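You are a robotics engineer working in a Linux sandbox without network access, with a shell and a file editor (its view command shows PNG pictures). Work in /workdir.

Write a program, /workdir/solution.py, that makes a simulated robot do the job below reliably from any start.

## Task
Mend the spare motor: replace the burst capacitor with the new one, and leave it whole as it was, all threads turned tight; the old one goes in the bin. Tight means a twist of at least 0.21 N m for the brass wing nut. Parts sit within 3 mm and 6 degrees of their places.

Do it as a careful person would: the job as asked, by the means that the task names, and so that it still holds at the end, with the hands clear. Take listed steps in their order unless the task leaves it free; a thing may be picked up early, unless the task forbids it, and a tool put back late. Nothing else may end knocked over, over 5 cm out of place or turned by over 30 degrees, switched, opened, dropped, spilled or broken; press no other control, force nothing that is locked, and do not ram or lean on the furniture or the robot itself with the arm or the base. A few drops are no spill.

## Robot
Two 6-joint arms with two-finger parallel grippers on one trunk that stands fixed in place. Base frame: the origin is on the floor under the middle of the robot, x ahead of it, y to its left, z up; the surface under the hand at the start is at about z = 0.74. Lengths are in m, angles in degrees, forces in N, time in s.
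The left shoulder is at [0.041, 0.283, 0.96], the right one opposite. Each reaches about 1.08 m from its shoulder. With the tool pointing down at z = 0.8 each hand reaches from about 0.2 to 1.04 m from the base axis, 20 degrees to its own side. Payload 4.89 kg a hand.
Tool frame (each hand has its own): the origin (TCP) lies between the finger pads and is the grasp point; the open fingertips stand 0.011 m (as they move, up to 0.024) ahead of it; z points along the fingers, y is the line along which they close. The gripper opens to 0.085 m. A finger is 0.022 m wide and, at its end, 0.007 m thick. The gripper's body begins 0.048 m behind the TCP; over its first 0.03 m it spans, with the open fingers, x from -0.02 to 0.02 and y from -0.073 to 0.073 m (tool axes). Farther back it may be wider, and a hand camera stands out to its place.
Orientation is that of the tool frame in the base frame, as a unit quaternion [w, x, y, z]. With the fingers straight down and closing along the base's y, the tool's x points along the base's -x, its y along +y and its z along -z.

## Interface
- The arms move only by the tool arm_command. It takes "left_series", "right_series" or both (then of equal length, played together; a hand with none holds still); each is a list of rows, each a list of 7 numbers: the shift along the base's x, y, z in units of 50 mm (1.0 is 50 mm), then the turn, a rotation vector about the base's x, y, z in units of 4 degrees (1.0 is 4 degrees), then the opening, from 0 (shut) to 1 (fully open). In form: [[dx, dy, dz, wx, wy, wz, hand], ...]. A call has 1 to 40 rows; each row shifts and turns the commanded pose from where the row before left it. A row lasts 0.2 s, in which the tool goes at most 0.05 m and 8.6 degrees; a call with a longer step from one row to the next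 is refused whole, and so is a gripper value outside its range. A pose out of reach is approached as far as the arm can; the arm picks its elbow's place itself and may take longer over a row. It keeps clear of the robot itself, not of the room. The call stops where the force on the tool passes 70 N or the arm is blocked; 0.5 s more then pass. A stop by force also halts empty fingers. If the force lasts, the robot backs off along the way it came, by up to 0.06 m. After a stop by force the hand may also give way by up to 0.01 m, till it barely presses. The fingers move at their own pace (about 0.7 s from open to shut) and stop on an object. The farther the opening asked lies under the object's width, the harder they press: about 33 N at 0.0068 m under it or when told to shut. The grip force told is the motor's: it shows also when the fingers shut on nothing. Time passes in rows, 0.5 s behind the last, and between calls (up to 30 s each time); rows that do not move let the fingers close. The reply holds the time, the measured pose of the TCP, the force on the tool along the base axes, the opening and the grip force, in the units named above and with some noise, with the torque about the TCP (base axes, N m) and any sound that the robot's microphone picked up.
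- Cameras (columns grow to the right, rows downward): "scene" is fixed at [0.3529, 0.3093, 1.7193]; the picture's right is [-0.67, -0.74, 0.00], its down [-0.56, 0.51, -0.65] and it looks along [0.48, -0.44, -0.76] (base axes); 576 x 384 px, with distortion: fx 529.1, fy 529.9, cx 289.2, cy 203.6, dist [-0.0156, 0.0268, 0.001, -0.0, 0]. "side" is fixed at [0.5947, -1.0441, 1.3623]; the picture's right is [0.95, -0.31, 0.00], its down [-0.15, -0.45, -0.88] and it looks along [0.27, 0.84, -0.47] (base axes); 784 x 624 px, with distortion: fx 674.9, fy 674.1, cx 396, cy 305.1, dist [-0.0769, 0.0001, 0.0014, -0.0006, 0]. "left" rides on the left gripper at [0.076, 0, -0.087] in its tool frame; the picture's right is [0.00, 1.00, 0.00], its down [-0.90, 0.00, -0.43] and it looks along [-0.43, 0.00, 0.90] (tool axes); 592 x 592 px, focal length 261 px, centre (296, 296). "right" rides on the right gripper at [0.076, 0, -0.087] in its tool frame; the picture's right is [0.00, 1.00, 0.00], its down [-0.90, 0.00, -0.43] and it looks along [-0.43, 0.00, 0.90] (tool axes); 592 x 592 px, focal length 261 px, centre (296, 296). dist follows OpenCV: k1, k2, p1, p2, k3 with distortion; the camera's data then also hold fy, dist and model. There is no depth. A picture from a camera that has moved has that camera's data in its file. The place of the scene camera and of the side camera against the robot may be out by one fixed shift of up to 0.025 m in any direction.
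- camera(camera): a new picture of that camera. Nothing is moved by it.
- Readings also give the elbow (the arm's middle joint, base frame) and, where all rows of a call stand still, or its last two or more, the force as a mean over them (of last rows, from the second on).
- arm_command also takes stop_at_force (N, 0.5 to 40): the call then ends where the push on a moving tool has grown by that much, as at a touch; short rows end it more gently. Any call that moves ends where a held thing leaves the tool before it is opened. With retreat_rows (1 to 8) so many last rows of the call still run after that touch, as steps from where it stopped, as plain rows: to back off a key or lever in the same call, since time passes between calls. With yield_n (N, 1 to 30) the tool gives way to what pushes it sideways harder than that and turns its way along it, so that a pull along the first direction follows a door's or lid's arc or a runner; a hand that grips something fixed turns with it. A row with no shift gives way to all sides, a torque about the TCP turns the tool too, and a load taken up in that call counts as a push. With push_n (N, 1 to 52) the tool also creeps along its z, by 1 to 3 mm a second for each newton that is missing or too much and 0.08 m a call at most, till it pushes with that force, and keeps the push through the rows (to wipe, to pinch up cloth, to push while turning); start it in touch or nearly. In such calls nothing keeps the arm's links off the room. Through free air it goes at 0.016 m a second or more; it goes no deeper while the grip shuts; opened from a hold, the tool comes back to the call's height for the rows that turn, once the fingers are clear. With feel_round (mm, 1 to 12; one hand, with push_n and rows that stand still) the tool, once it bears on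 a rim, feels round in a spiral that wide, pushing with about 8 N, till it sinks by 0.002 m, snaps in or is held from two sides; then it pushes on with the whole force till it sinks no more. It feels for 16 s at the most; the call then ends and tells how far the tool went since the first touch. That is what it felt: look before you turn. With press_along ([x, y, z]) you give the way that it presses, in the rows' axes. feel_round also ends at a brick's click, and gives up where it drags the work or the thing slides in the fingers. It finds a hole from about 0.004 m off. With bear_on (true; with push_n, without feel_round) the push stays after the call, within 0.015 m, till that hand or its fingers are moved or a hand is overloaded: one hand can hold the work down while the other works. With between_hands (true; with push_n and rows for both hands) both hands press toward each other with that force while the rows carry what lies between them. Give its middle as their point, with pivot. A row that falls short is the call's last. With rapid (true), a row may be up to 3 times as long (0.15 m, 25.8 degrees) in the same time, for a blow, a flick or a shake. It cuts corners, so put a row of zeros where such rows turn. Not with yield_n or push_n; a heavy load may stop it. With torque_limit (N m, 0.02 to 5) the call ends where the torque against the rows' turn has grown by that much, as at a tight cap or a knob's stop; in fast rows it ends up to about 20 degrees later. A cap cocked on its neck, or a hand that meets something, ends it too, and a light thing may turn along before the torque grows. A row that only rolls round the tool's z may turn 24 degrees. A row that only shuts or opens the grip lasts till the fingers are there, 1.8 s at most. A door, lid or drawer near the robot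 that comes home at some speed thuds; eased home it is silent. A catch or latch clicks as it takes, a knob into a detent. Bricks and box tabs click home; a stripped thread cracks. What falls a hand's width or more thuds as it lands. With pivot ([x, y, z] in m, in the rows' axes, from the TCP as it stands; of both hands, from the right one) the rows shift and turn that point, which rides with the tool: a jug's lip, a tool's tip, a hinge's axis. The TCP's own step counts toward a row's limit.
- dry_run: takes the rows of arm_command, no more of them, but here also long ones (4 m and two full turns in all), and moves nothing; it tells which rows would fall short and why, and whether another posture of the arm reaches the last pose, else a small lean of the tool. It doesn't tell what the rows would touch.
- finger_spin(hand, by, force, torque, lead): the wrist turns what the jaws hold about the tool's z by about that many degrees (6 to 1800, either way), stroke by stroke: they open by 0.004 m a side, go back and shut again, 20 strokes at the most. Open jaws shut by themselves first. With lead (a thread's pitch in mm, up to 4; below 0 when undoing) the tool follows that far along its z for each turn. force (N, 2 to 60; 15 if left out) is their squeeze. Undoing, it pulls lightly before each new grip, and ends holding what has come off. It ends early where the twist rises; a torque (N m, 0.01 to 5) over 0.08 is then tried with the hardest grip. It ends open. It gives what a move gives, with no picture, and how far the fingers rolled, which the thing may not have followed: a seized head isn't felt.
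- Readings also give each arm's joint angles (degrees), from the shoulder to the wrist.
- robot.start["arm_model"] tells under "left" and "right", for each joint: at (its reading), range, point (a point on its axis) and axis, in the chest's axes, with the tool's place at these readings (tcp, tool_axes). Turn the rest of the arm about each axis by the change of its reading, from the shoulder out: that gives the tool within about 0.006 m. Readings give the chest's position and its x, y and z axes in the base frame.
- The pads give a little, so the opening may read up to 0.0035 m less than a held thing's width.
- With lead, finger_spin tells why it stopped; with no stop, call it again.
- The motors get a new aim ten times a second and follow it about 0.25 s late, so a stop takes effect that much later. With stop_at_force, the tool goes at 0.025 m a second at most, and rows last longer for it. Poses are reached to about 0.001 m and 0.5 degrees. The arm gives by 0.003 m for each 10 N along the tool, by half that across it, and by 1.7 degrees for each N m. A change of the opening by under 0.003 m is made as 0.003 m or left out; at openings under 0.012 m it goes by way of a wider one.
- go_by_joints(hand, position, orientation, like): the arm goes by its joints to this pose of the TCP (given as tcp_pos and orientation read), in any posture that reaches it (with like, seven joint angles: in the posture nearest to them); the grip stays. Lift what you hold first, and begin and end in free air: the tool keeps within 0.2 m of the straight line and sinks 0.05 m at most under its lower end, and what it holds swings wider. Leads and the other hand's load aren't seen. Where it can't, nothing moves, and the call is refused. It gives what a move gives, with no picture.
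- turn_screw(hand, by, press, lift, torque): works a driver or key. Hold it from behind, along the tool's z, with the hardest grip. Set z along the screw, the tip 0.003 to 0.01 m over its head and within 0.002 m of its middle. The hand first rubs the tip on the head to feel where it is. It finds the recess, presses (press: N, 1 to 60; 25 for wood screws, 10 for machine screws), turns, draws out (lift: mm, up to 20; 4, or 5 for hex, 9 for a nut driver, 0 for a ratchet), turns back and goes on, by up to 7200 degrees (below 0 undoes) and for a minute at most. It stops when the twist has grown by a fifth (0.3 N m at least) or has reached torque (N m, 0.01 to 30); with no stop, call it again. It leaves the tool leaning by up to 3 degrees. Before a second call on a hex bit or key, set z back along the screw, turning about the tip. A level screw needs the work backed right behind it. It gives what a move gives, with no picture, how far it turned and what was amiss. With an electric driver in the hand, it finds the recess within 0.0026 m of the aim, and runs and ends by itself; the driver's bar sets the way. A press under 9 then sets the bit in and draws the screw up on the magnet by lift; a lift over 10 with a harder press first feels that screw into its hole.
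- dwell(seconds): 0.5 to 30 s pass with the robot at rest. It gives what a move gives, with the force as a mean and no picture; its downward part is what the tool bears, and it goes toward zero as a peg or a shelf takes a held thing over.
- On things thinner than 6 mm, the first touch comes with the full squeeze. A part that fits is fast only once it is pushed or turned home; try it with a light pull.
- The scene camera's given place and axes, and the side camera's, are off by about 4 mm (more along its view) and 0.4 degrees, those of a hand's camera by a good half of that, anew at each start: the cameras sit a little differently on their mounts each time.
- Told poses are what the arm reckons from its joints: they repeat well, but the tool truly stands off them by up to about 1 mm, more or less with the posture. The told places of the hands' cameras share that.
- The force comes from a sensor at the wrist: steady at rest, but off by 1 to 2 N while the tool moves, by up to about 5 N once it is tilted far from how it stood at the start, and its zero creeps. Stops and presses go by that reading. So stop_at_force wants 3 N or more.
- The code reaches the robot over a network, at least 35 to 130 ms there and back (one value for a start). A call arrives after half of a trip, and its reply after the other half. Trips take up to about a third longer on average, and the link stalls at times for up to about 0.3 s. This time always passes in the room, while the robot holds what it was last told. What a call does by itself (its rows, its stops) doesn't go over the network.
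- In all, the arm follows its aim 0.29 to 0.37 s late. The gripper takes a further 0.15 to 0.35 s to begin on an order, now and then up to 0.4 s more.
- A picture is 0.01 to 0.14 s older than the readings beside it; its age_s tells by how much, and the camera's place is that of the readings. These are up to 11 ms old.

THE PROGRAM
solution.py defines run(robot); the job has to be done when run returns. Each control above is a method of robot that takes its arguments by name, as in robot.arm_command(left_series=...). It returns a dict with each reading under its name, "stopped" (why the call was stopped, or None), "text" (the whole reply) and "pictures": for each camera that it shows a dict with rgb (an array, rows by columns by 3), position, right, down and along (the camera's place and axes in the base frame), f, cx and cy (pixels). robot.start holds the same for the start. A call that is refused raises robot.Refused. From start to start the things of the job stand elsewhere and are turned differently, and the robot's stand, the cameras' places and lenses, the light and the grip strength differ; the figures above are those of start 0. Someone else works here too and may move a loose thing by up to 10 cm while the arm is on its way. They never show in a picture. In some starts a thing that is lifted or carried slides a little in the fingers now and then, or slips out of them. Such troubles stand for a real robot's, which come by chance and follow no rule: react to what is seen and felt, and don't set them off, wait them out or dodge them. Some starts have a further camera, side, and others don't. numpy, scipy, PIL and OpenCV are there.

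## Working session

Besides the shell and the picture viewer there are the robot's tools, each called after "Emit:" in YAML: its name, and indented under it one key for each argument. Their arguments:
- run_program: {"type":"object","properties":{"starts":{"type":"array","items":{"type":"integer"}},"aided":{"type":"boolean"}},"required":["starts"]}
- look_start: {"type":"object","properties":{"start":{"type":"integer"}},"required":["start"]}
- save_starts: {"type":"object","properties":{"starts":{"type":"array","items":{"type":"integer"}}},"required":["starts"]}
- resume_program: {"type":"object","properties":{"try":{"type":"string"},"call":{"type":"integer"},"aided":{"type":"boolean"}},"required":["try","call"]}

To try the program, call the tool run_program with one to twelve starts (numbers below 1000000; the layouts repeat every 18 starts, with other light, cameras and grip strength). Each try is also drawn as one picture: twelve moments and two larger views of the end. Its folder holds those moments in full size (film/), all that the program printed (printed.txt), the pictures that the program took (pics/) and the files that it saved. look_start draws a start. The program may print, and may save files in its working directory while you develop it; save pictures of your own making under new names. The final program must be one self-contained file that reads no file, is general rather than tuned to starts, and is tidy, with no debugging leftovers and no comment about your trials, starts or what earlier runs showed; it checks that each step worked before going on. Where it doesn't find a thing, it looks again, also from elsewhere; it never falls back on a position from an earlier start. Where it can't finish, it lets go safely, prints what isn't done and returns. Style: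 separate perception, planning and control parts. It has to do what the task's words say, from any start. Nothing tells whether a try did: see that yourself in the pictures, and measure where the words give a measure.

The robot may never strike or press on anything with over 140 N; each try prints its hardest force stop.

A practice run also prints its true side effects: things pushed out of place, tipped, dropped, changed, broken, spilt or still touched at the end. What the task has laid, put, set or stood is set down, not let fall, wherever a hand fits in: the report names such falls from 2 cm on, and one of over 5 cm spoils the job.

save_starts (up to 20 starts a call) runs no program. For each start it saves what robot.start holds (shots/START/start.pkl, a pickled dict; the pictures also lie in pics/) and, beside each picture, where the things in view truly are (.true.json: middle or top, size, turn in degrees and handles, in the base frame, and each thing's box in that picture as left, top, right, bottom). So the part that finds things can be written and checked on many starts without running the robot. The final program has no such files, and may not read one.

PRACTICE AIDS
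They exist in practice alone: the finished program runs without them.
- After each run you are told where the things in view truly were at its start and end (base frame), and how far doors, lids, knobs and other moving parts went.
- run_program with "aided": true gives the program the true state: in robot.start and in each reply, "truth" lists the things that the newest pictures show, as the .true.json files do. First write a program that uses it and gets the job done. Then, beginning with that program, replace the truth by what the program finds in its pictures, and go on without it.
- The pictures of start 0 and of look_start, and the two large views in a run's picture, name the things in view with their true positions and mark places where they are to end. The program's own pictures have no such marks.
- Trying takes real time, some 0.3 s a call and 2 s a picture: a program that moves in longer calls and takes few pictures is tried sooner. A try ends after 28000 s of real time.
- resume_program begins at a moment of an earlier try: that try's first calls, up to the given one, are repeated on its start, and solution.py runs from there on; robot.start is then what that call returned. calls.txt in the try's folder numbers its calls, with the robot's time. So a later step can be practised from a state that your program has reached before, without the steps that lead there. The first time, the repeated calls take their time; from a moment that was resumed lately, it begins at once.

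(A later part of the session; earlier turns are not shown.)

```bash
cd /workdir && ls && wc -l src/*.py && cat build.sh && cat dev/mk.py && cat dev/t23.py
```

```text
__pycache__
build.sh
dev
e1.py
e10.py
e11.py
e12.py
e2.py
e3.py
e4.py
e5.py
e6.py
e7.py
e8.py
e9.py
geo.py
lib.py
mont.py
pics
runs
shots
show.py
solution.py
src
src_old1
src_old2
start0
v
  228 src/a_base.py
  255 src/b_fit.py
   92 src/c_models.py
  223 src/d_find.py
  425 src/e_plan.py
  144 src/f_hand.py
  241 src/g_work.py
  297 src/h_job.py
 1905 total
#!/bin/bash
# build.sh [stub|dev|final]
cd /workdir
case $1 in

dev) cat src/[a-y]_*.py dev/stub.py dev/hooks.py $2 > solution.py;;
*) cat src/[a-y]_*.py > solution.py;;
esac
python -m py_compile solution.py && wc -l solution.py
"""mk.py [RUN STEP] 'settings' : dev build with settings, optionally resuming RUN at STEP"""
import sys,pickle,zlib,base64,os
a=sys.argv[1:]; out=a[-1]+'\n'
if len(a)==3:
    raw=open(f'/workdir/runs/{a[0]}/state{int(a[1]):02d}.pk','rb').read()
    out+=f'RESUME={base64.b64encode(zlib.compress(raw))!r}\n'; print('try',a[0],'call',pickle.loads(raw)['call'])
open('/workdir/dev/extra.py','w').write(out); os.system('/workdir/build.sh dev dev/extra.py')
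exec(open('/workdir/dev/data.py').read())
def state(run,step):
    d=pickle.load(open(f'/workdir/runs/{run}/state{step:02d}.pk','rb')); j=Job.__new__(Job); j.nuts={}; j.terminals={}; j.set_up(d['unit'])
    ft=j.bench.free_table=FreeTable.__new__(FreeTable); ft.__dict__.update(d['free'])
    if not hasattr(ft,'back'): ft.back=ft.corner@shift(0.49,0.1)
    for t in j.bench.things: t.pose,t.home,t.astray=d['things'][t.name]
    s=pickle.load(open(f'/workdir/shots/{int(run.split("start")[1])%18}/start.pkl','rb')); j.reaches={k:Reach(s,k) for k in ('left','right')}
    return j
def desc(t):
    l,y=lean_and_yaw(t); return f"lean {np.linalg.norm(l):.0f} yaw {y:.0f}"
def trial(j,thing,turn,xy,level=0):
    B=j.bench; old=thing.pose; thing.pose=resting(thing.look,turn,apply(B.unit,(*xy,level))); t0=time.time()
    plan=B.choose_pinch(j.reaches,thing); t1=time.time()-t0
    if plan is None: print(thing.name,round(tilt(turn)),round(heading(turn)),xy,'NONE',f'{t1:.1f}s')
    else:
        side,g=plan; c,w=B.free_place(j.reaches[side],thing,g)
        print(thing.name,round(tilt(turn)),round(heading(turn)),xy,side,'pick',desc(thing.pose@g),np.round(place(inverse(g))*1000),'-> tilt',round(tilt(w)),np.round(apply(inverse(B.unit),place(w))[:2]*1000),desc(w@g),f'c={c:.0f} {t1:.1f}s')
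    thing.pose=old
if __name__=='__main__':
    j=state('020_start15',11)
    for yaw in (0,130):
        for turn in (spin(x=90),spin(x=117),spin(x=90)@spin(z=20)): trial(j,j.nuts['right'],spin(z=yaw)@turn,(-0.11,-0.08))
    for yaw in (0,50,160):
        for turn in (spin(y=-133),spin(y=90),spin(x=90)): trial(j,j.hood,spin(z=yaw)@turn,(-0.05,-0.28))
    j=state('020_start15',8)
    for yaw in (0,100,200): trial(j,j.new,spin(z=yaw)@spin(y=90),(-0.12,-0.15))
    j=state('020_start15',5)
    for xy,yaw,lv in (((-0.025,-0.091),54,0.02),((-0.002,-0.043),7,0.023)): trial(j,j.terminals['right'],spin(z=yaw)@spin(y=-90),xy,lv)
    for xy,yaw,lv in (((-0.022,0.107),-52,0.02),((-0.019,0.04),-28,0.023)): trial(j,j.terminals['left'],spin(z=yaw)@spin(y=-90),xy,lv)
```

```bash
cd /workdir && cat src/a_base.py
```

```text
"""Replace the motor's start capacitor.

The job: take off two wing nuts, the hood and two push-on terminals, stand the burst
capacitor in the bin, seat the new one, and put everything back in reverse order.

Perception fits edge models of the parts to the hand cameras' pictures, planning picks
hands, grasps and free places, and control makes the guarded moves.
Lengths are in metres, angles in degrees; a pose is a 4 x 4 matrix in the base frame.
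"""
import functools
import itertools
from collections import namedtuple

import cv2
import numpy as np
from scipy.spatial import ConvexHull
from scipy.spatial.transform import Rotation

MM = 0.001


class Trouble(Exception):
    """A step did not work out."""


# ======================================================================================
# Poses
# ======================================================================================

def pose(xyz=(0, 0, 0), rot=None):
    result = np.eye(4)
    result[:3, 3] = xyz
    if rot is not None:
        result[:3, :3] = rot
    return result


def shift(x=0.0, y=0.0, z=0.0):
    return pose((x, y, z))


def spin(x=0.0, y=0.0, z=0.0):
    """The turn by this rotation vector."""
    return pose(rot=Rotation.from_rotvec([x, y, z], degrees=True).as_matrix())


def inverse(p):
    return pose(-p[:3, :3].T @ p[:3, 3], p[:3, :3].T)


def apply(p, points):
    return np.asarray(points, float) @ p[:3, :3].T + p[:3, 3]


def place(p):
    return p[:3, 3].copy()


def heading(p):
    """Where the pose's x axis points, seen from above."""
    return np.degrees(np.arctan2(p[1, 0] - p[0, 1], p[0, 0] + p[1, 1]))


def tilt(p):
    return np.degrees(np.arccos(np.clip(p[2, 2], -1, 1)))


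def tipping_axis(p):
    """The axis, in a pose's own frame, about which it is tipped from upright."""
    axis = np.cross(p[2, :3], (0, 0, 1))
    return axis / (np.linalg.norm(axis) + 1e-12)


def upright(xyz, yaw=0.0):
    return pose(xyz) @ spin(z=yaw)


def raised(p, height):
    return shift(z=height) @ p


def wrap(angle, period=360.0):
    return (angle + period / 2) % period - period / 2


def gap(a, b):
    """Distance and angle between two poses."""
    turn = Rotation.from_matrix(a[:3, :3].T @ b[:3, :3]).magnitude()
    return np.linalg.norm(a[:3, 3] - b[:3, 3]), np.degrees(turn)


FINGERS_DOWN = spin(y=180)


# ======================================================================================
# The parts
# ======================================================================================
# Each part's frame lies in the middle of its foot. The unit's frame lies on the table
# under the capacitor, with x toward the motor; a fitted part's x points the same way.

TABLE_HEIGHT = 0.74     # roughly; the true height is measured
BOARD_TOP, PLATE_TOP, CAPACITOR_SEAT, CUP_RIM = 0.020, 0.023, 0.024, 0.049
TERMINAL_SEAT, TAB_TOP, TAB_Y = 0.1122, 0.122, 0.012
HOOD_SEAT, NUT_SEAT, STUD_TOP, STUD_Y = 0.108, 0.151, 0.163, 0.056
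BIN_FLOOR, BIN_HEIGHT = 0.004, 0.05
THREAD_PITCH = 1 * MM


class Block:
    """A box, or the upright cylinder inside it."""

    def __init__(self, low, high, is_round=False):
        self.low, self.high, self.is_round = np.minimum(low, high), np.maximum(low, high), is_round

    @classmethod
    def column(cls, radius, bottom, top, y=0.0):
        return cls((-radius, y - radius, bottom), (radius, y + radius, top), True)

    def distance(self, points):
        off, half = points - (self.low + self.high) / 2, (self.high - self.low) / 2
        out = np.abs(off) - half
        if self.is_round:
            out = np.c_[np.hypot(off[:, 0], off[:, 1]) - half[0], out[:, 2]]
        return np.linalg.norm(np.maximum(out, 0), axis=1) + np.minimum(out.max(1), 0)


class Part:
    """A kind of part: its shape, and how the jaws take it.

    depth is how far it has to rise to come free of its seat; up to the height sunk it has found
    its way in. The point at grip_height on its axis comes grip_depth ahead of the TCP, and the
    open fingers pass over it from hover higher up. yaws and leans map the possible turns of the
    hand to how unwelcome they are. However it lies, it can be pinched at the points in pinches,
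    best by that much of the pads (bite), and it settles upright from a tilt of up to steady.
    """

    def __init__(self, blocks, depth=0.0, sunk=0.0, width=0.0, opening=0.0, grip_height=0.0, grip_depth=0.0,
                 hover=0.03, yaws=None, leans=None, least_room=3 * MM, pinches=(), bite=0.0, steady=0):
        self.blocks, self.depth, self.sunk, self.width, self.opening = blocks, depth, sunk, width, opening
        self.grip_height, self.grip_depth, self.hover = grip_height, grip_depth, hover
        self.yaws, self.leans, self.least_room = yaws, leans, least_room
        self.pinches, self.bite, self.steady = pinches, bite, steady

    def grasps(self):
        """(cost, pose of the tool in the part's frame), the plainest first."""
        options = sorted((a + b, yaw, lean) for yaw, a in self.yaws.items() for lean, b in self.leans.items())
        for cost, yaw, lean in options:
            yield cost, upright((0, 0, self.grip_height), yaw) @ spin(y=-lean) @ FINGERS_DOWN @ shift(z=-self.grip_depth)


NUT = Part([Block.column(0.0065, 0, 0.008), Block((-0.015, -0.0015, 0.003), (0.015, 0.0015, 0.018))],
           depth=STUD_TOP - NUT_SEAT, sunk=0.009, width=0.0125, opening=0.04, grip_height=0.006, grip_depth=0.020,
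           yaws={0: 0, 180: 0}, leans={0: 0}, least_room=0.5 * MM,
           pinches=[(0, 0, 0.0145)], bite=0.004, steady=30)
HOOD = Part([Block((-0.032, -0.074, 0.034), (0.032, 0.074, 0.043)), Block.column(0.012, 0.043, 0.066),
             *(Block((side * 0.027, -0.074, 0), (side * 0.032, 0.074, 0.043)) for side in (-1, 1)),
             *(Block((-0.032, side * 0.069, 0), (0.032, side * 0.074, 0.043)) for side in (-1, 1))],
            depth=STUD_TOP - HOOD_SEAT, sunk=0.006, width=0.024, opening=0.05, grip_height=0.058, grip_depth=0.014,
            yaws={0: 0, 20: 3, -20: 3, 45: 8, -45: 8, 90: 20, -90: 20, 180: 30}, leans={0: 0, 8: 4, 16: 10},
            pinches=[(0, 0, 0.059), (0, -0.0725, 0.01), (0, 0.0725, 0.01)], bite=0.008, steady=20)
TERMINAL = Part([Block((-0.005, -0.006, 0), (0.005, 0.006, 0.026))],
                depth=TAB_TOP - TERMINAL_SEAT, sunk=0.006, width=0.010, opening=0.03, grip_height=0.019, grip_depth=0.017,
                yaws={90: 0, -90: 0}, leans={0: 0, 6: 4, -6: 4, 12: 10, -12: 10, 18: 20, -18: 20},
                pinches=[(0, 0, 0.018), (0, 0, 0.023)], bite=0.004, steady=10)
CAPACITOR = Part([Block.column(0.0225, 0, 0.089), Block((-0.001, -0.015, 0.089), (0.001, 0.015, 0.098))],
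                 depth=CUP_RIM - CAPACITOR_SEAT, sunk=0.007, width=0.045, opening=0.062, grip_height=0.076, grip_depth=0.008,
                 hover=0.045, yaws={yaw: abs(abs(yaw) - 90) / 10 for yaw in range(-180, 180, 15)},
                 leans={lean: abs(lean) / 2 for lean in range(-24, 25, 8)}, pinches=[(0, 0, 0.065)], bite=0.011, steady=10)
BIN = Part([Block((-0.075, side * 0.061, 0), (0.075, side * 0.065, BIN_HEIGHT)) for side in (-1, 1)]
           + [Block((side * 0.071, -0.065, 0), (side * 0.075, 0.065, BIN_HEIGHT)) for side in (-1, 1)])

TABLE = Block((-1, -1, -0.05), (1, 1, 0))
BOARD = Block((-0.05, -0.148, 0), (0.27, 0.148, BOARD_TOP))
PLATE = Block((-0.032, -0.074, 0), (0.032, 0.074, PLATE_TOP))
GROUND = [TABLE, BOARD, PLATE]
MOTOR_BLOCKS = [
    Block((0.07, -0.045, 0), (0.11, 0.045, 0.135)),             # terminal box
    Block((0.105, -0.17, 0), (0.29, 0.14, 0.19)),               # motor
    Block.column(0.027, 0, CUP_RIM),
    *(Block.column(0.008, 0, NUT_SEAT - 0.003, y) for y in (-STUD_Y, STUD_Y)),
    *(Block.column(0.003, 0, STUD_TOP, y) for y in (-STUD_Y, STUD_Y)),
]
TERMINAL_ROOM = Block((-0.04, -0.165, 0.06), (0.07, 0.165, 0.1))     # where the hand parks the terminals


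def lead_block(side):
    """The room that a loose terminal's lead takes up."""
    return Block((0.045, side * 0.04, 0), (0.1, side * 0.13, 0.11))


class Thing:
    """One part on the bench. home is its seat on the unit; side is -1 on the right and 1 on the left.

    It is astray from when it has slipped or been missed until it is gripped again.
    """

    def __init__(self, name, part, look, home=None, side=0):
        self.name, self.part, self.look, self.side = name, part, look, side
        self.home = self.pose = home
        self.astray = False

    @property
    def height(self):
        """How far it is above its seat."""
        return self.pose[2, 3] - self.home[2, 3]

    @property
    def at_home(self):
        """Whether it is on its seat, all the way down or not."""
        if self.home is None or self.pose is None or self.has_fallen:
            return False
        return np.hypot(*(self.pose - self.home)[:2, 3]) < 5 * MM and -5 * MM < self.height < self.part.depth

    @property
    def has_fallen(self):
        return tilt(self.pose) > 65

    @property
    def has_entered(self):
        return self.at_home and self.height <= self.part.sunk

    @property
    def is_seated(self):
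        return self.at_home and self.height <= 2.5 * MM


Load = namedtuple("Load", "thing grip")    # grip: the thing's pose in the tool's frame
```

```bash
cd /workdir && cat src/e_plan.py
```

```text
# ======================================================================================
# Planning: reach, clearance, grasps and places
# ======================================================================================

FULL_OPENING = 0.085


class Reach:
    """What one arm can reach, from its joint model."""

    def __init__(self, start, side):
        model = start["arm_model"][side]
        point, axis, tcp = np.array(model["point"]), np.array(model["axis"]), np.array(model["tcp"])
        across = axis[1] * np.sign(axis[1][1])
        in_plane = np.eye(3) - np.outer(across, across)
        self.shoulder = np.array(start["chest position"]) + (*point[0][:2], point[1][2])
        self.span = sum(np.linalg.norm(in_plane @ (point[b] - point[a])) for a, b in ((1, 3), (3, 4)))
        back = ((tcp - point[5]) @ axis[6]) * axis[6]
        wrist, self.tool_length = tcp - back, np.linalg.norm(back)
        self.sideways = (wrist - point[0]) @ across
        self.wrist_length = np.linalg.norm(in_plane @ (wrist - point[4]))

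    def bearing(self, tool):
        """The direction in which the arm stretches; the wrist's roll is counted from it."""
        wrist = place(tool) - self.tool_length * tool[:3, 2] - self.shoulder
        return np.degrees(np.arctan2(wrist[1], wrist[0]) - np.arcsin(self.sideways / np.hypot(*wrist[:2])))

    def wrist_joints(self, tool):
        """The places of the wrist's three housings, from the forearm to the hand."""
        left = spin(z=self.bearing(tool))[:3, 1]
        outward = np.cross(tool[:3, 2], left)
        last = place(tool) - self.tool_length * tool[:3, 2]
        middle = last - self.wrist_length * outward / np.linalg.norm(outward)
        return np.array([middle - self.sideways * left, middle, last])

    def spare(self, tool):
        """How much farther the arm could stretch."""
        return self.span - np.linalg.norm(self.wrist_joints(tool)[0] - self.shoulder)

    def wrist_room(self, poses, obstacles):
        """How clear the wrist keeps of the obstacles; 1 is clear enough."""
        return clearance(np.vstack([self.wrist_joints(tool) for tool in poses]), [np.eye(4)], obstacles) / 0.06

    def roll(self, tool):
        return wrap(lean_and_yaw(tool)[1] - self.bearing(tool))

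    def allows(self, tool, margin=2 * MM):
        return self.spare(tool) >= margin and abs(self.roll(tool)) < 165

    def eased(self, tool, margin=4 * MM):
        """The pose, with the fingers leaning outward as far as it takes to reach it."""
        left = spin(z=self.bearing(tool))[:3, 1]
        for lean in range(0, 41):
            leaning = pose(place(tool), (spin(*(-lean * left)) @ tool)[:3, :3])
            if self.spare(leaning) >= margin:
                break
        return leaning

    def between(self, a, b, stride, turn):
        """Even steps from one pose to another, rolling the way that the wrist allows."""
        ends = [np.r_[place(p), lean_and_yaw(p)[0], self.bearing(p) + self.roll(p)] for p in (a, b)]
        way = ends[1] - ends[0]
        count = int(np.ceil(max(np.linalg.norm(way[:3]) / stride,
                                (np.linalg.norm(way[3:6]) + abs(way[6])) / turn, 1)))
        states = ends[0] + np.arange(1, count + 1)[:, None] / count * way
        return [pose(s[:3]) @ spin(*s[3:6]) @ spin(z=s[6]) @ FINGERS_DOWN for s in states]


def lean_and_yaw(tool):
    """A tool's orientation as a turn about the vertical and then a lean, a rotation vector."""
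    level = tool @ FINGERS_DOWN
    axis = np.cross([0, 0, 1], level[:3, 2])
    lean = axis / (np.linalg.norm(axis) + 1e-12) * tilt(level)
    return lean, heading(spin(*-lean) @ level)


def tool_down(xyz, yaw=0.0, lean=0.0):
    """Fingers down; at yaw 0 the camera is on the robot's side, and lean points them away from it."""
    return upright(xyz, yaw) @ spin(y=-lean) @ FINGERS_DOWN


def backed_off(tool, distance):
    """A tool's pose, drawn straight up, or back along the fingers if they lean far."""
    return raised(tool, distance) if tilt(tool) > 150 else tool @ shift(z=-distance)


def skin(blocks, step=9 * MM):
    """Points on the surfaces of some blocks."""
    points = []
    for block in blocks:
        axes = [np.linspace(a, b, int(np.ceil(abs(b - a) / step)) + 1) for a, b in zip(block.low, block.high)]
        grid = np.array(list(itertools.product(*axes)))
        if block.is_round:
            middle, radius = (block.low + block.high)[:2] / 2, (block.high - block.low)[0] / 2
            out = grid[:, :2] - middle
            grid[:, :2] = middle + out * np.minimum(1, radius / (np.linalg.norm(out, axis=1, keepdims=True) + 1e-9))
        points.append(grid[block.distance(grid) > -1e-6])
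    return np.vstack(points)


@functools.lru_cache(maxsize=None)
def hand_skin(opening):
    half, tip = opening / 2, finger_tip(opening)
    blocks = [Block((-0.02, -0.04, -0.08), (0.02, 0.04, -0.048)),
              Block.column(0.04, -0.2, -0.075),
              Block((-0.057, -0.02, -0.125), (-0.04, 0.02, -0.085)),
              Block((0.05, -0.025, -0.125), (0.1, 0.025, -0.07))]
    for side in (-1, 1):
        blocks += [Block((-0.011, side * half, tip - 0.038), (0.011, side * (half + 0.008), tip)),
                   Block((-0.008, side * half, tip - 0.038), (0.008, side * (half + 0.015), tip - 0.008)),
                   Block((-0.02, side * half, -0.05), (0.02, side * (half + 0.031), tip - 0.037)),
                   Block((-0.02, side * 0.04, -0.11), (0.02, side * (0.064 + 0.2 * half), -0.048))]
    return skin(blocks)


def clearance(points, poses, obstacles):
    """The least distance between a body, at any of some poses, and the obstacles; up to 6 cm."""
    world = np.vstack([apply(p, points) for p in poses])
    hull = corners(world.min(0), world.max(0))
    least = 0.06
    for where, block in obstacles:
        local = apply(inverse(where), hull)
        if np.maximum(local.min(0) - block.high, block.low - local.max(0)).max() < least:
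            least = min(least, block.distance(apply(inverse(where), world)).min())
    return least


class Bench:
    """Where everything is, as far as is known, and the plans that follow from that."""

    def __init__(self, unit, things):
        self.unit, self.things = unit, things
        self.free_table = None

    @property
    def table_z(self):
        return self.unit[2, 3]

    @property
    def ground(self):
        return [(self.unit, block) for block in GROUND]

    def obstacles(self, without=(), leads=True, ground=True):
        found = self.ground * ground + [(self.unit, block) for block in MOTOR_BLOCKS]
        if self.free_table:
            found.append((self.free_table.back @ spin(y=34), Block((0, -0.15, 0), (0.02, 0.34, 0.33))))
        for thing in self.things:
            if thing.pose is not None and thing not in without:
                found += [(thing.pose, block) for block in thing.part.blocks]
                if leads and thing.part is TERMINAL and not thing.at_home:
                    found.append((self.unit, lead_block(thing.side)))
        return found

    def surfaces(self, thing):
        """The level tops that a loose thing can rest on, as (pose, block) pairs."""
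        found = self.ground
        for other in self.things:
            if other.pose is not None and other is not thing and thing.part not in (HOOD, BIN):
                if other.part is BIN:
                    found.append((other.pose, Block((-0.07, -0.06, 0), (0.07, 0.06, BIN_FLOOR))))
                elif other.part is HOOD and thing.part is NUT:
                    found.append((other.pose, HOOD.blocks[0]))
                elif other.part is CAPACITOR and thing.part is TERMINAL and other.at_home:
                    found.append((other.pose, CAPACITOR.blocks[0]))
        return found

    def levels(self, thing, point, spans=(0, 0)):
        """The heights of the surfaces within these spans of a point, the highest first."""
        found = set()
        for where, block in self.surfaces(thing):
            local = apply(inverse(where), point)
            if block.distance(np.array([[*local[:2], block.high[2]]]))[0] <= np.hypot(*spans):
                found.add(where[2, 3] + block.high[2])
        return sorted(found, reverse=True) or [self.table_z]

    def can_rest(self, thing, where, level):
        """Whether a pose on that level has a surface under it, and is not taken by something else."""
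        middle = apply(where, middle_of(thing.look))
        return (level in self.levels(thing, middle, (5 * MM, 5 * MM))
                and clearance(middle[None], [np.eye(4)], self.obstacles([thing], leads=False)) > 2 * MM)

    def seat_is_open(self, thing):
        """Whether a thing has a seat, with nothing else on it."""
        return thing.home is not None and not any(
            other is not thing and other.at_home and gap(other.home, thing.home)[0] < 5 * MM for other in self.things)

    def viewpoint(self, reach, target, distance, yaw=0.0, aside=12.0):
        """A clear hand pose that shows the target from that far at least, by that angle off the fingers."""
        for farther in np.arange(0, 0.3, 0.015):
            tool = viewpoint(reach, target, distance + farther, yaw, aside)
            if clearance(hand_skin(FULL_OPENING), [tool], self.obstacles()) > 0.02:
                break
        return tool

    def route(self, reach, start, goal, opening, load=None):
        """Waypoints from one hovering pose to another: up, across and down, clear of everything."""
        body, carried = hand_skin(round(opening, 3)), []
        if load:
            carried = [load.thing]
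            body = np.vstack([body, apply(load.grip, skin(load.thing.part.blocks))])
        obstacles = self.obstacles(carried)
        front = -0.13 * self.unit[:3, 0]
        level = max(start[2, 3], goal[2, 3])
        options = []
        for rise, out, back in itertools.product(np.arange(0, 0.2, 0.02), (0, 1), (0, 1)):
            first, last = (raised(p, level + rise - p[2, 3]) for p in (start, goal))
            stops = [first] + [shift(*front) @ first] * out + [shift(*front) @ last] * back + [last]
            stops = [start] + [reach.eased(p) for p in stops] + [goal]
            leaning = max(gap(stops[1], first)[1], gap(stops[-2], last)[1])
            options.append((rise + 0.07 * (out + back) + 0.004 * leaning, stops))
        at_ends = clearance(body, [start, goal], obstacles)
        best = (-1.0, None)
        for _, stops in sorted(options, key=lambda option: option[0]):
            legs = [reach.between(a, b, 0.012, 8) for a, b in zip(stops, stops[1:])]
            across = sum(legs[1:-1], [stops[1]])
            score = min(clearance(body, across, obstacles) / 0.018, reach.wrist_room(across[::3], obstacles),
                        1 + (clearance(body, legs[0] + legs[-1], obstacles) - min(at_ends - MM, 0.012)) / 0.018)
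            if score >= 1:
                return stops[1:]
            best = max(best, (score, stops[1:]), key=lambda option: option[0])
        if best[0] < 0.3:
            raise Trouble("no clear way for the hand")
        return best[1]

    def in_bin(self, where):
        """Whether a pose lies within the bin's walls."""
        return any((np.abs(apply(inverse(thing.pose), place(where))) < (0.075, 0.065, BIN_HEIGHT)).all()
                   for thing in self.things if thing.part is BIN and thing.pose is not None)

    def is_on_table(self, thing):
        """Whether a thing rests on the table, out of the way of the work on the unit."""
        outline = apply(thing.pose, thing.look.shape.corners)
        near = clearance(outline, [np.eye(4)], [(self.unit, block) for block in (BOARD, TERMINAL_ROOM)])
        return outline[:, 2].min() < self.table_z + 3 * MM and near > 0.01

    def lift(self, thing, where):
        """How far a thing has to rise straight up from that pose to be free."""
        if thing.home is not None and np.hypot(*(where - thing.home)[:2, 3]) < 5 * MM:
            return max(thing.home[2, 3] + thing.part.depth + 6 * MM - where[2, 3], 0.0)
        return BIN_HEIGHT + 6 * MM if self.in_bin(where) else 0.02

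    def grasp_cost(self, reach, thing, grasp, where):
        """How awkward it is to hold a thing so at that place, and to come and go."""
        tool, part = where @ grasp, thing.part
        ends = [tool, raised(tool, self.lift(thing, where))]
        if not reach.allows(ends[0]) or not reach.allows(ends[1], -MM):
            return np.inf
        body, way = hand_skin(part.opening), ends + [backed_off(tool, 0.02), backed_off(tool, 0.04)] * (tilt(tool) <= 150)
        others = self.obstacles([thing] + [t for t in self.things if t.part is part is TERMINAL], ground=False)
        room, headroom = clearance(body, way, others), clearance(body, [tool], self.ground)
        if room < part.least_room or headroom < 0.5 * MM or reach.wrist_room(way, others + self.ground) < 1:
            return np.inf
        spare = min(reach.spare(p) for p in ends)
        tightness = max(0, 0.015 - room) + max(0, 0.003 - headroom) + max(0, 0.015 - spare) + max(0, 0.15 - spare) / 50
        return tightness / MM + max(0, abs(reach.roll(tool)) - 100) / 20

    def choose_goal(self, reach, thing, grasp, goals, limit=np.inf):
        """The cost and pose of the goal that suits a grasp best. goals are (cost, pose) pairs."""
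        best = (limit, None)
        for cost, goal in sorted(goals, key=lambda option: option[0]):
            if cost < best[0]:
                cost += self.grasp_cost(reach, thing, grasp, goal)
                if cost < best[0]:
                    best = (cost, goal)
        return best

    def choose_grasp(self, reaches, thing, goals):
        """The hand, the grasp and the goal that suit taking an upright thing best; None if none does."""
        where, best = gripped_pose(thing), (np.inf, None)
        for side, reach in reaches.items():
            for cost, grasp in thing.part.grasps():
                if cost < best[0]:
                    cost += self.grasp_cost(reach, thing, grasp, where)
                    extra, goal = self.choose_goal(reach, thing, grasp, goals, best[0] - cost)
                    if goal is not None:
                        best = (cost + extra, (side, grasp, goal))
        return best[1]

    def choose_pinch(self, reaches, thing):
        """The hand and the grasp that get a thing best from how it lies to a free place; None if none does."""
        options = [(cost + min([np.inf] + [extra for extra, _ in releases(thing, grasp)]), grasp)
                   for cost, grasp in pinches(thing)]
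        plans = []
        for cost, grasp in sorted(options, key=lambda option: option[0]):
            if np.isinf(cost) or len(plans) >= 40:
                break
            plans += [(cost + extra, side, grasp) for side, reach in reaches.items()
                      for extra in [self.grasp_cost(reach, thing, grasp, thing.pose)] if extra < np.inf]
        best = (np.inf, None)
        for cost, side, grasp in sorted(plans, key=lambda plan: plan[0])[:12]:
            release = min(extra for extra, _ in releases(thing, grasp))
            extra, where = self.free_place(reaches[side], thing, grasp, best[0] - cost + release)
            if where is not None:
                best = (cost - release + extra, (side, grasp))
        return best[1]

    def free_place(self, reach, thing, grasp, limit=np.inf):
        """The cost and pose of the best place to leave a thing for a while, held with that grasp."""
        best = (limit, None)
        for cost, turn in releases(thing, grasp):
            if thing.part is TERMINAL:
                goals = [(cost + extra, standing(thing.look, spot, turn)) for extra, spot in self.board_places(thing)]
                best = min(best, self.choose_goal(reach, thing, grasp, goals, best[0]), key=lambda option: option[0])
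                continue
            for yaw in (0, 45, -45, 90, -90, 135, -135):
                turned = spin(z=yaw - lean_and_yaw(turn @ grasp)[1]) @ turn
                awry = abs(yaw) + (thing.part is HOOD) * abs(wrap(heading(turned) - heading(thing.home)))
                best = self.table_place(reach, thing, grasp, turned, cost + awry / 15, best)
        return best

    def table_place(self, reach, thing, grasp, turn, base_cost, best):
        """The cost and pose of the best place on the table for a thing turned so, if it beats the best so far."""
        outline, body = skin(thing.part.blocks), hand_skin(thing.part.opening)
        others = self.obstacles([thing], ground=False) + self.ground[1:]
        spots = apply(self.unit, grid((0.15, 0.36, 0), 0.012) + (-0.05, -0.06, 0))
        ways = np.linalg.norm(spots - place(thing.home), axis=1)
        for k in np.argsort(ways):
            cost = base_cost + 60 * ways[k]
            if cost >= best[0]:
                break
            if self.free_table.room(spots[k:k + 1]) < 0.02:
                continue
            where = resting(thing.look, turn, spots[k])
            tool, border = where @ grasp, self.free_table.room(apply(where, outline))
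            way = [tool, raised(tool, 0.05), backed_off(tool, 0.04)]
            cost += 2 * max(0, 0.04 - border) / MM
            if border < 0.012 or cost >= best[0] or not reach.allows(way[1], 0.02):
                continue
            room = clearance(outline, [where], others + [(self.unit, TERMINAL_ROOM)])
            cost += max(0, 0.045 - room) / MM
            if room > 0.012 and cost < best[0] and reach.wrist_room(way, others + self.ground) >= 1:
                hand_room = clearance(body, way, others)
                cost += max(0, 0.035 - hand_room) / MM
                if hand_room > 0.012 and cost < best[0]:
                    best = (cost, where)
        return best

    def board_places(self, terminal):
        """Where a terminal can stand on the board beside its post, turned as its lead wants."""
        return [(cost, self.unit @ shift(x, terminal.side * 0.13, BOARD_TOP) @ spin(z=-15 * terminal.side))
                for cost, x in ((0, 0.015), (3, 0.0), (8, -0.01), (20, -0.025))]

    def lead_route(self, terminal, goal):
        """Poses that take a terminal to over a goal, passing behind the post as its lead does."""
        start, end = ((inverse(self.unit) @ p)[:2, 3] * (1, terminal.side) for p in (terminal.pose, goal))
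        passes = [point for point in ((0.035, 0.03), (0.035, 0.09)) if (point[1] - start[1]) * (point[1] - end[1]) < 0]
        if not passes:
            return []
        return [self.unit @ upright((x, terminal.side * out, TERMINAL_SEAT + np.interp(out, (0.09, 0.13), (0.035, 0.015))),
                                    terminal.side * np.interp(out, (0.03, 0.13), (0, -15)))
                for x, out in [start, *(passes if start[1] < end[1] else passes[::-1]), end]]

    def beneath(self, thing):
        """Where a thing comes to rest if it drops straight down."""
        if thing.at_home:
            return thing.home if thing.part is not NUT else thing.pose
        return upright((*place(thing.pose)[:2], self.levels(thing, place(thing.pose))[0]), heading(thing.pose))


def pinches(thing):
    """(cost, pose of the tool in the part's frame) for the ways to pinch a thing as it lies, with the jaws level."""
    part, angle = thing.part, tilt(thing.pose)
    axes = [tipping_axis(thing.pose)] if angle > 20 else np.eye(3)[:2]
    body, own = hand_skin(part.opening), [(np.eye(4), block) for block in part.blocks]
    for point, axis, flip, lean in itertools.product(part.pinches, axes, (90, -90), range(-70, 71, 10)):
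        aim = shift(*point) @ spin(*axis * (lean - angle)) @ spin(z=np.degrees(np.arctan2(axis[1], axis[0])) + flip)
        for inset, aside in np.array(list(itertools.product((1.5, 3, 5, 8, 12), (0, 4, -4, 7, -7)))) * MM:
            grasp = aim @ FINGERS_DOWN @ shift(aside, 0, inset - finger_tip(0.6 * part.opening))
            if inset < 2 * part.bite and clearance(body, [grasp], own) > 2 * MM:
                yield 12 * max(0, 1 - min(inset, 0.011 - abs(aside)) / part.bite) + max(0, abs(lean) - 30) / 4, grasp


def releases(thing, grasp):
    """(cost, attitude) for the ways to let go of a thing: nearly upright if the hand can lean that far, else on its side."""
    angle, options = tilt(thing.pose), []
    for goal in [*range(0, thing.part.steady + 1, 5), 90, angle]:
        turn = spin(*tipping_axis(thing.pose) * goal)
        tool = resting(thing.look, turn, (0, 0, 0)) @ grasp
        lean = 180 - tilt(tool)
        if goal <= angle and lean < 72 and apply(tool, hand_skin(thing.part.opening))[:, 2].min() > 0.5 * MM:
            options.append((goal / 3 + 30 * (goal > 65) + 20 * (65 < goal == angle) + max(0, lean - 40) / 4, turn))
    return options


def standing(look, spot, turn):
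    """The pose of a part that is tipped by that turn from standing on a spot."""
    return resting(look, pose(rot=spot[:3, :3]) @ turn, place(spot))


def gripped_pose(thing):
    """The pose that a thing takes when the jaws close on it: they straighten a leaning terminal."""
    if thing.part is not TERMINAL or thing.at_home or thing.has_fallen:
        return thing.pose
    where, look = thing.pose, thing.look
    turn = pose(rot=where[:3, :3]) @ spin(y=np.degrees(np.arctan2(where[2, 0], where[2, 2])))
    level = apply(where, look.shape.corners)[:, 2].min()
    return resting(look, turn, (*apply(where, middle_of(look))[:2], level))


def has_slid(grip, load):
    """Whether a load lies notably otherwise in the fingers than with that grip."""
    point = (0, 0, load.thing.part.grip_height)
    return np.linalg.norm(apply(grip, point) - apply(load.grip, point)) > 2.5 * MM or tilt(inverse(grip) @ load.grip) > 4


def rest_pose(reach):
    return tool_down(reach.shoulder + (0.44, -0.09 * np.sign(reach.shoulder[1]), 0.16))


def bin_places(bin_pose):
    """Where a capacitor can stand in the bin, as (cost, pose) pairs."""
    offsets = [(0, 0), (0.025, 0), (-0.025, 0), (0, 0.018), (0, -0.018)]
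    return [(150 * np.hypot(x, y) + abs(yaw) / 90, upright(apply(bin_pose, (x, y, BIN_FLOOR)), yaw))
            for x, y in offsets for yaw in (0, 45, -45, 90, -90)]


def viewpoint(reach, target, distance, yaw, aside):
    """A hand pose that shows the target from that far, by that angle off the fingers."""
    tool = tool_down((0, 0, 0), yaw)
    for _ in range(4):
        camera = pose(rot=tool[:3, :3]) @ CAMERA_MOUNT @ spin(x=aside)
        tool = reach.eased(pose(target - apply(camera, (0, 0, distance)), tool[:3, :3]), 0.01)
    return tool
```

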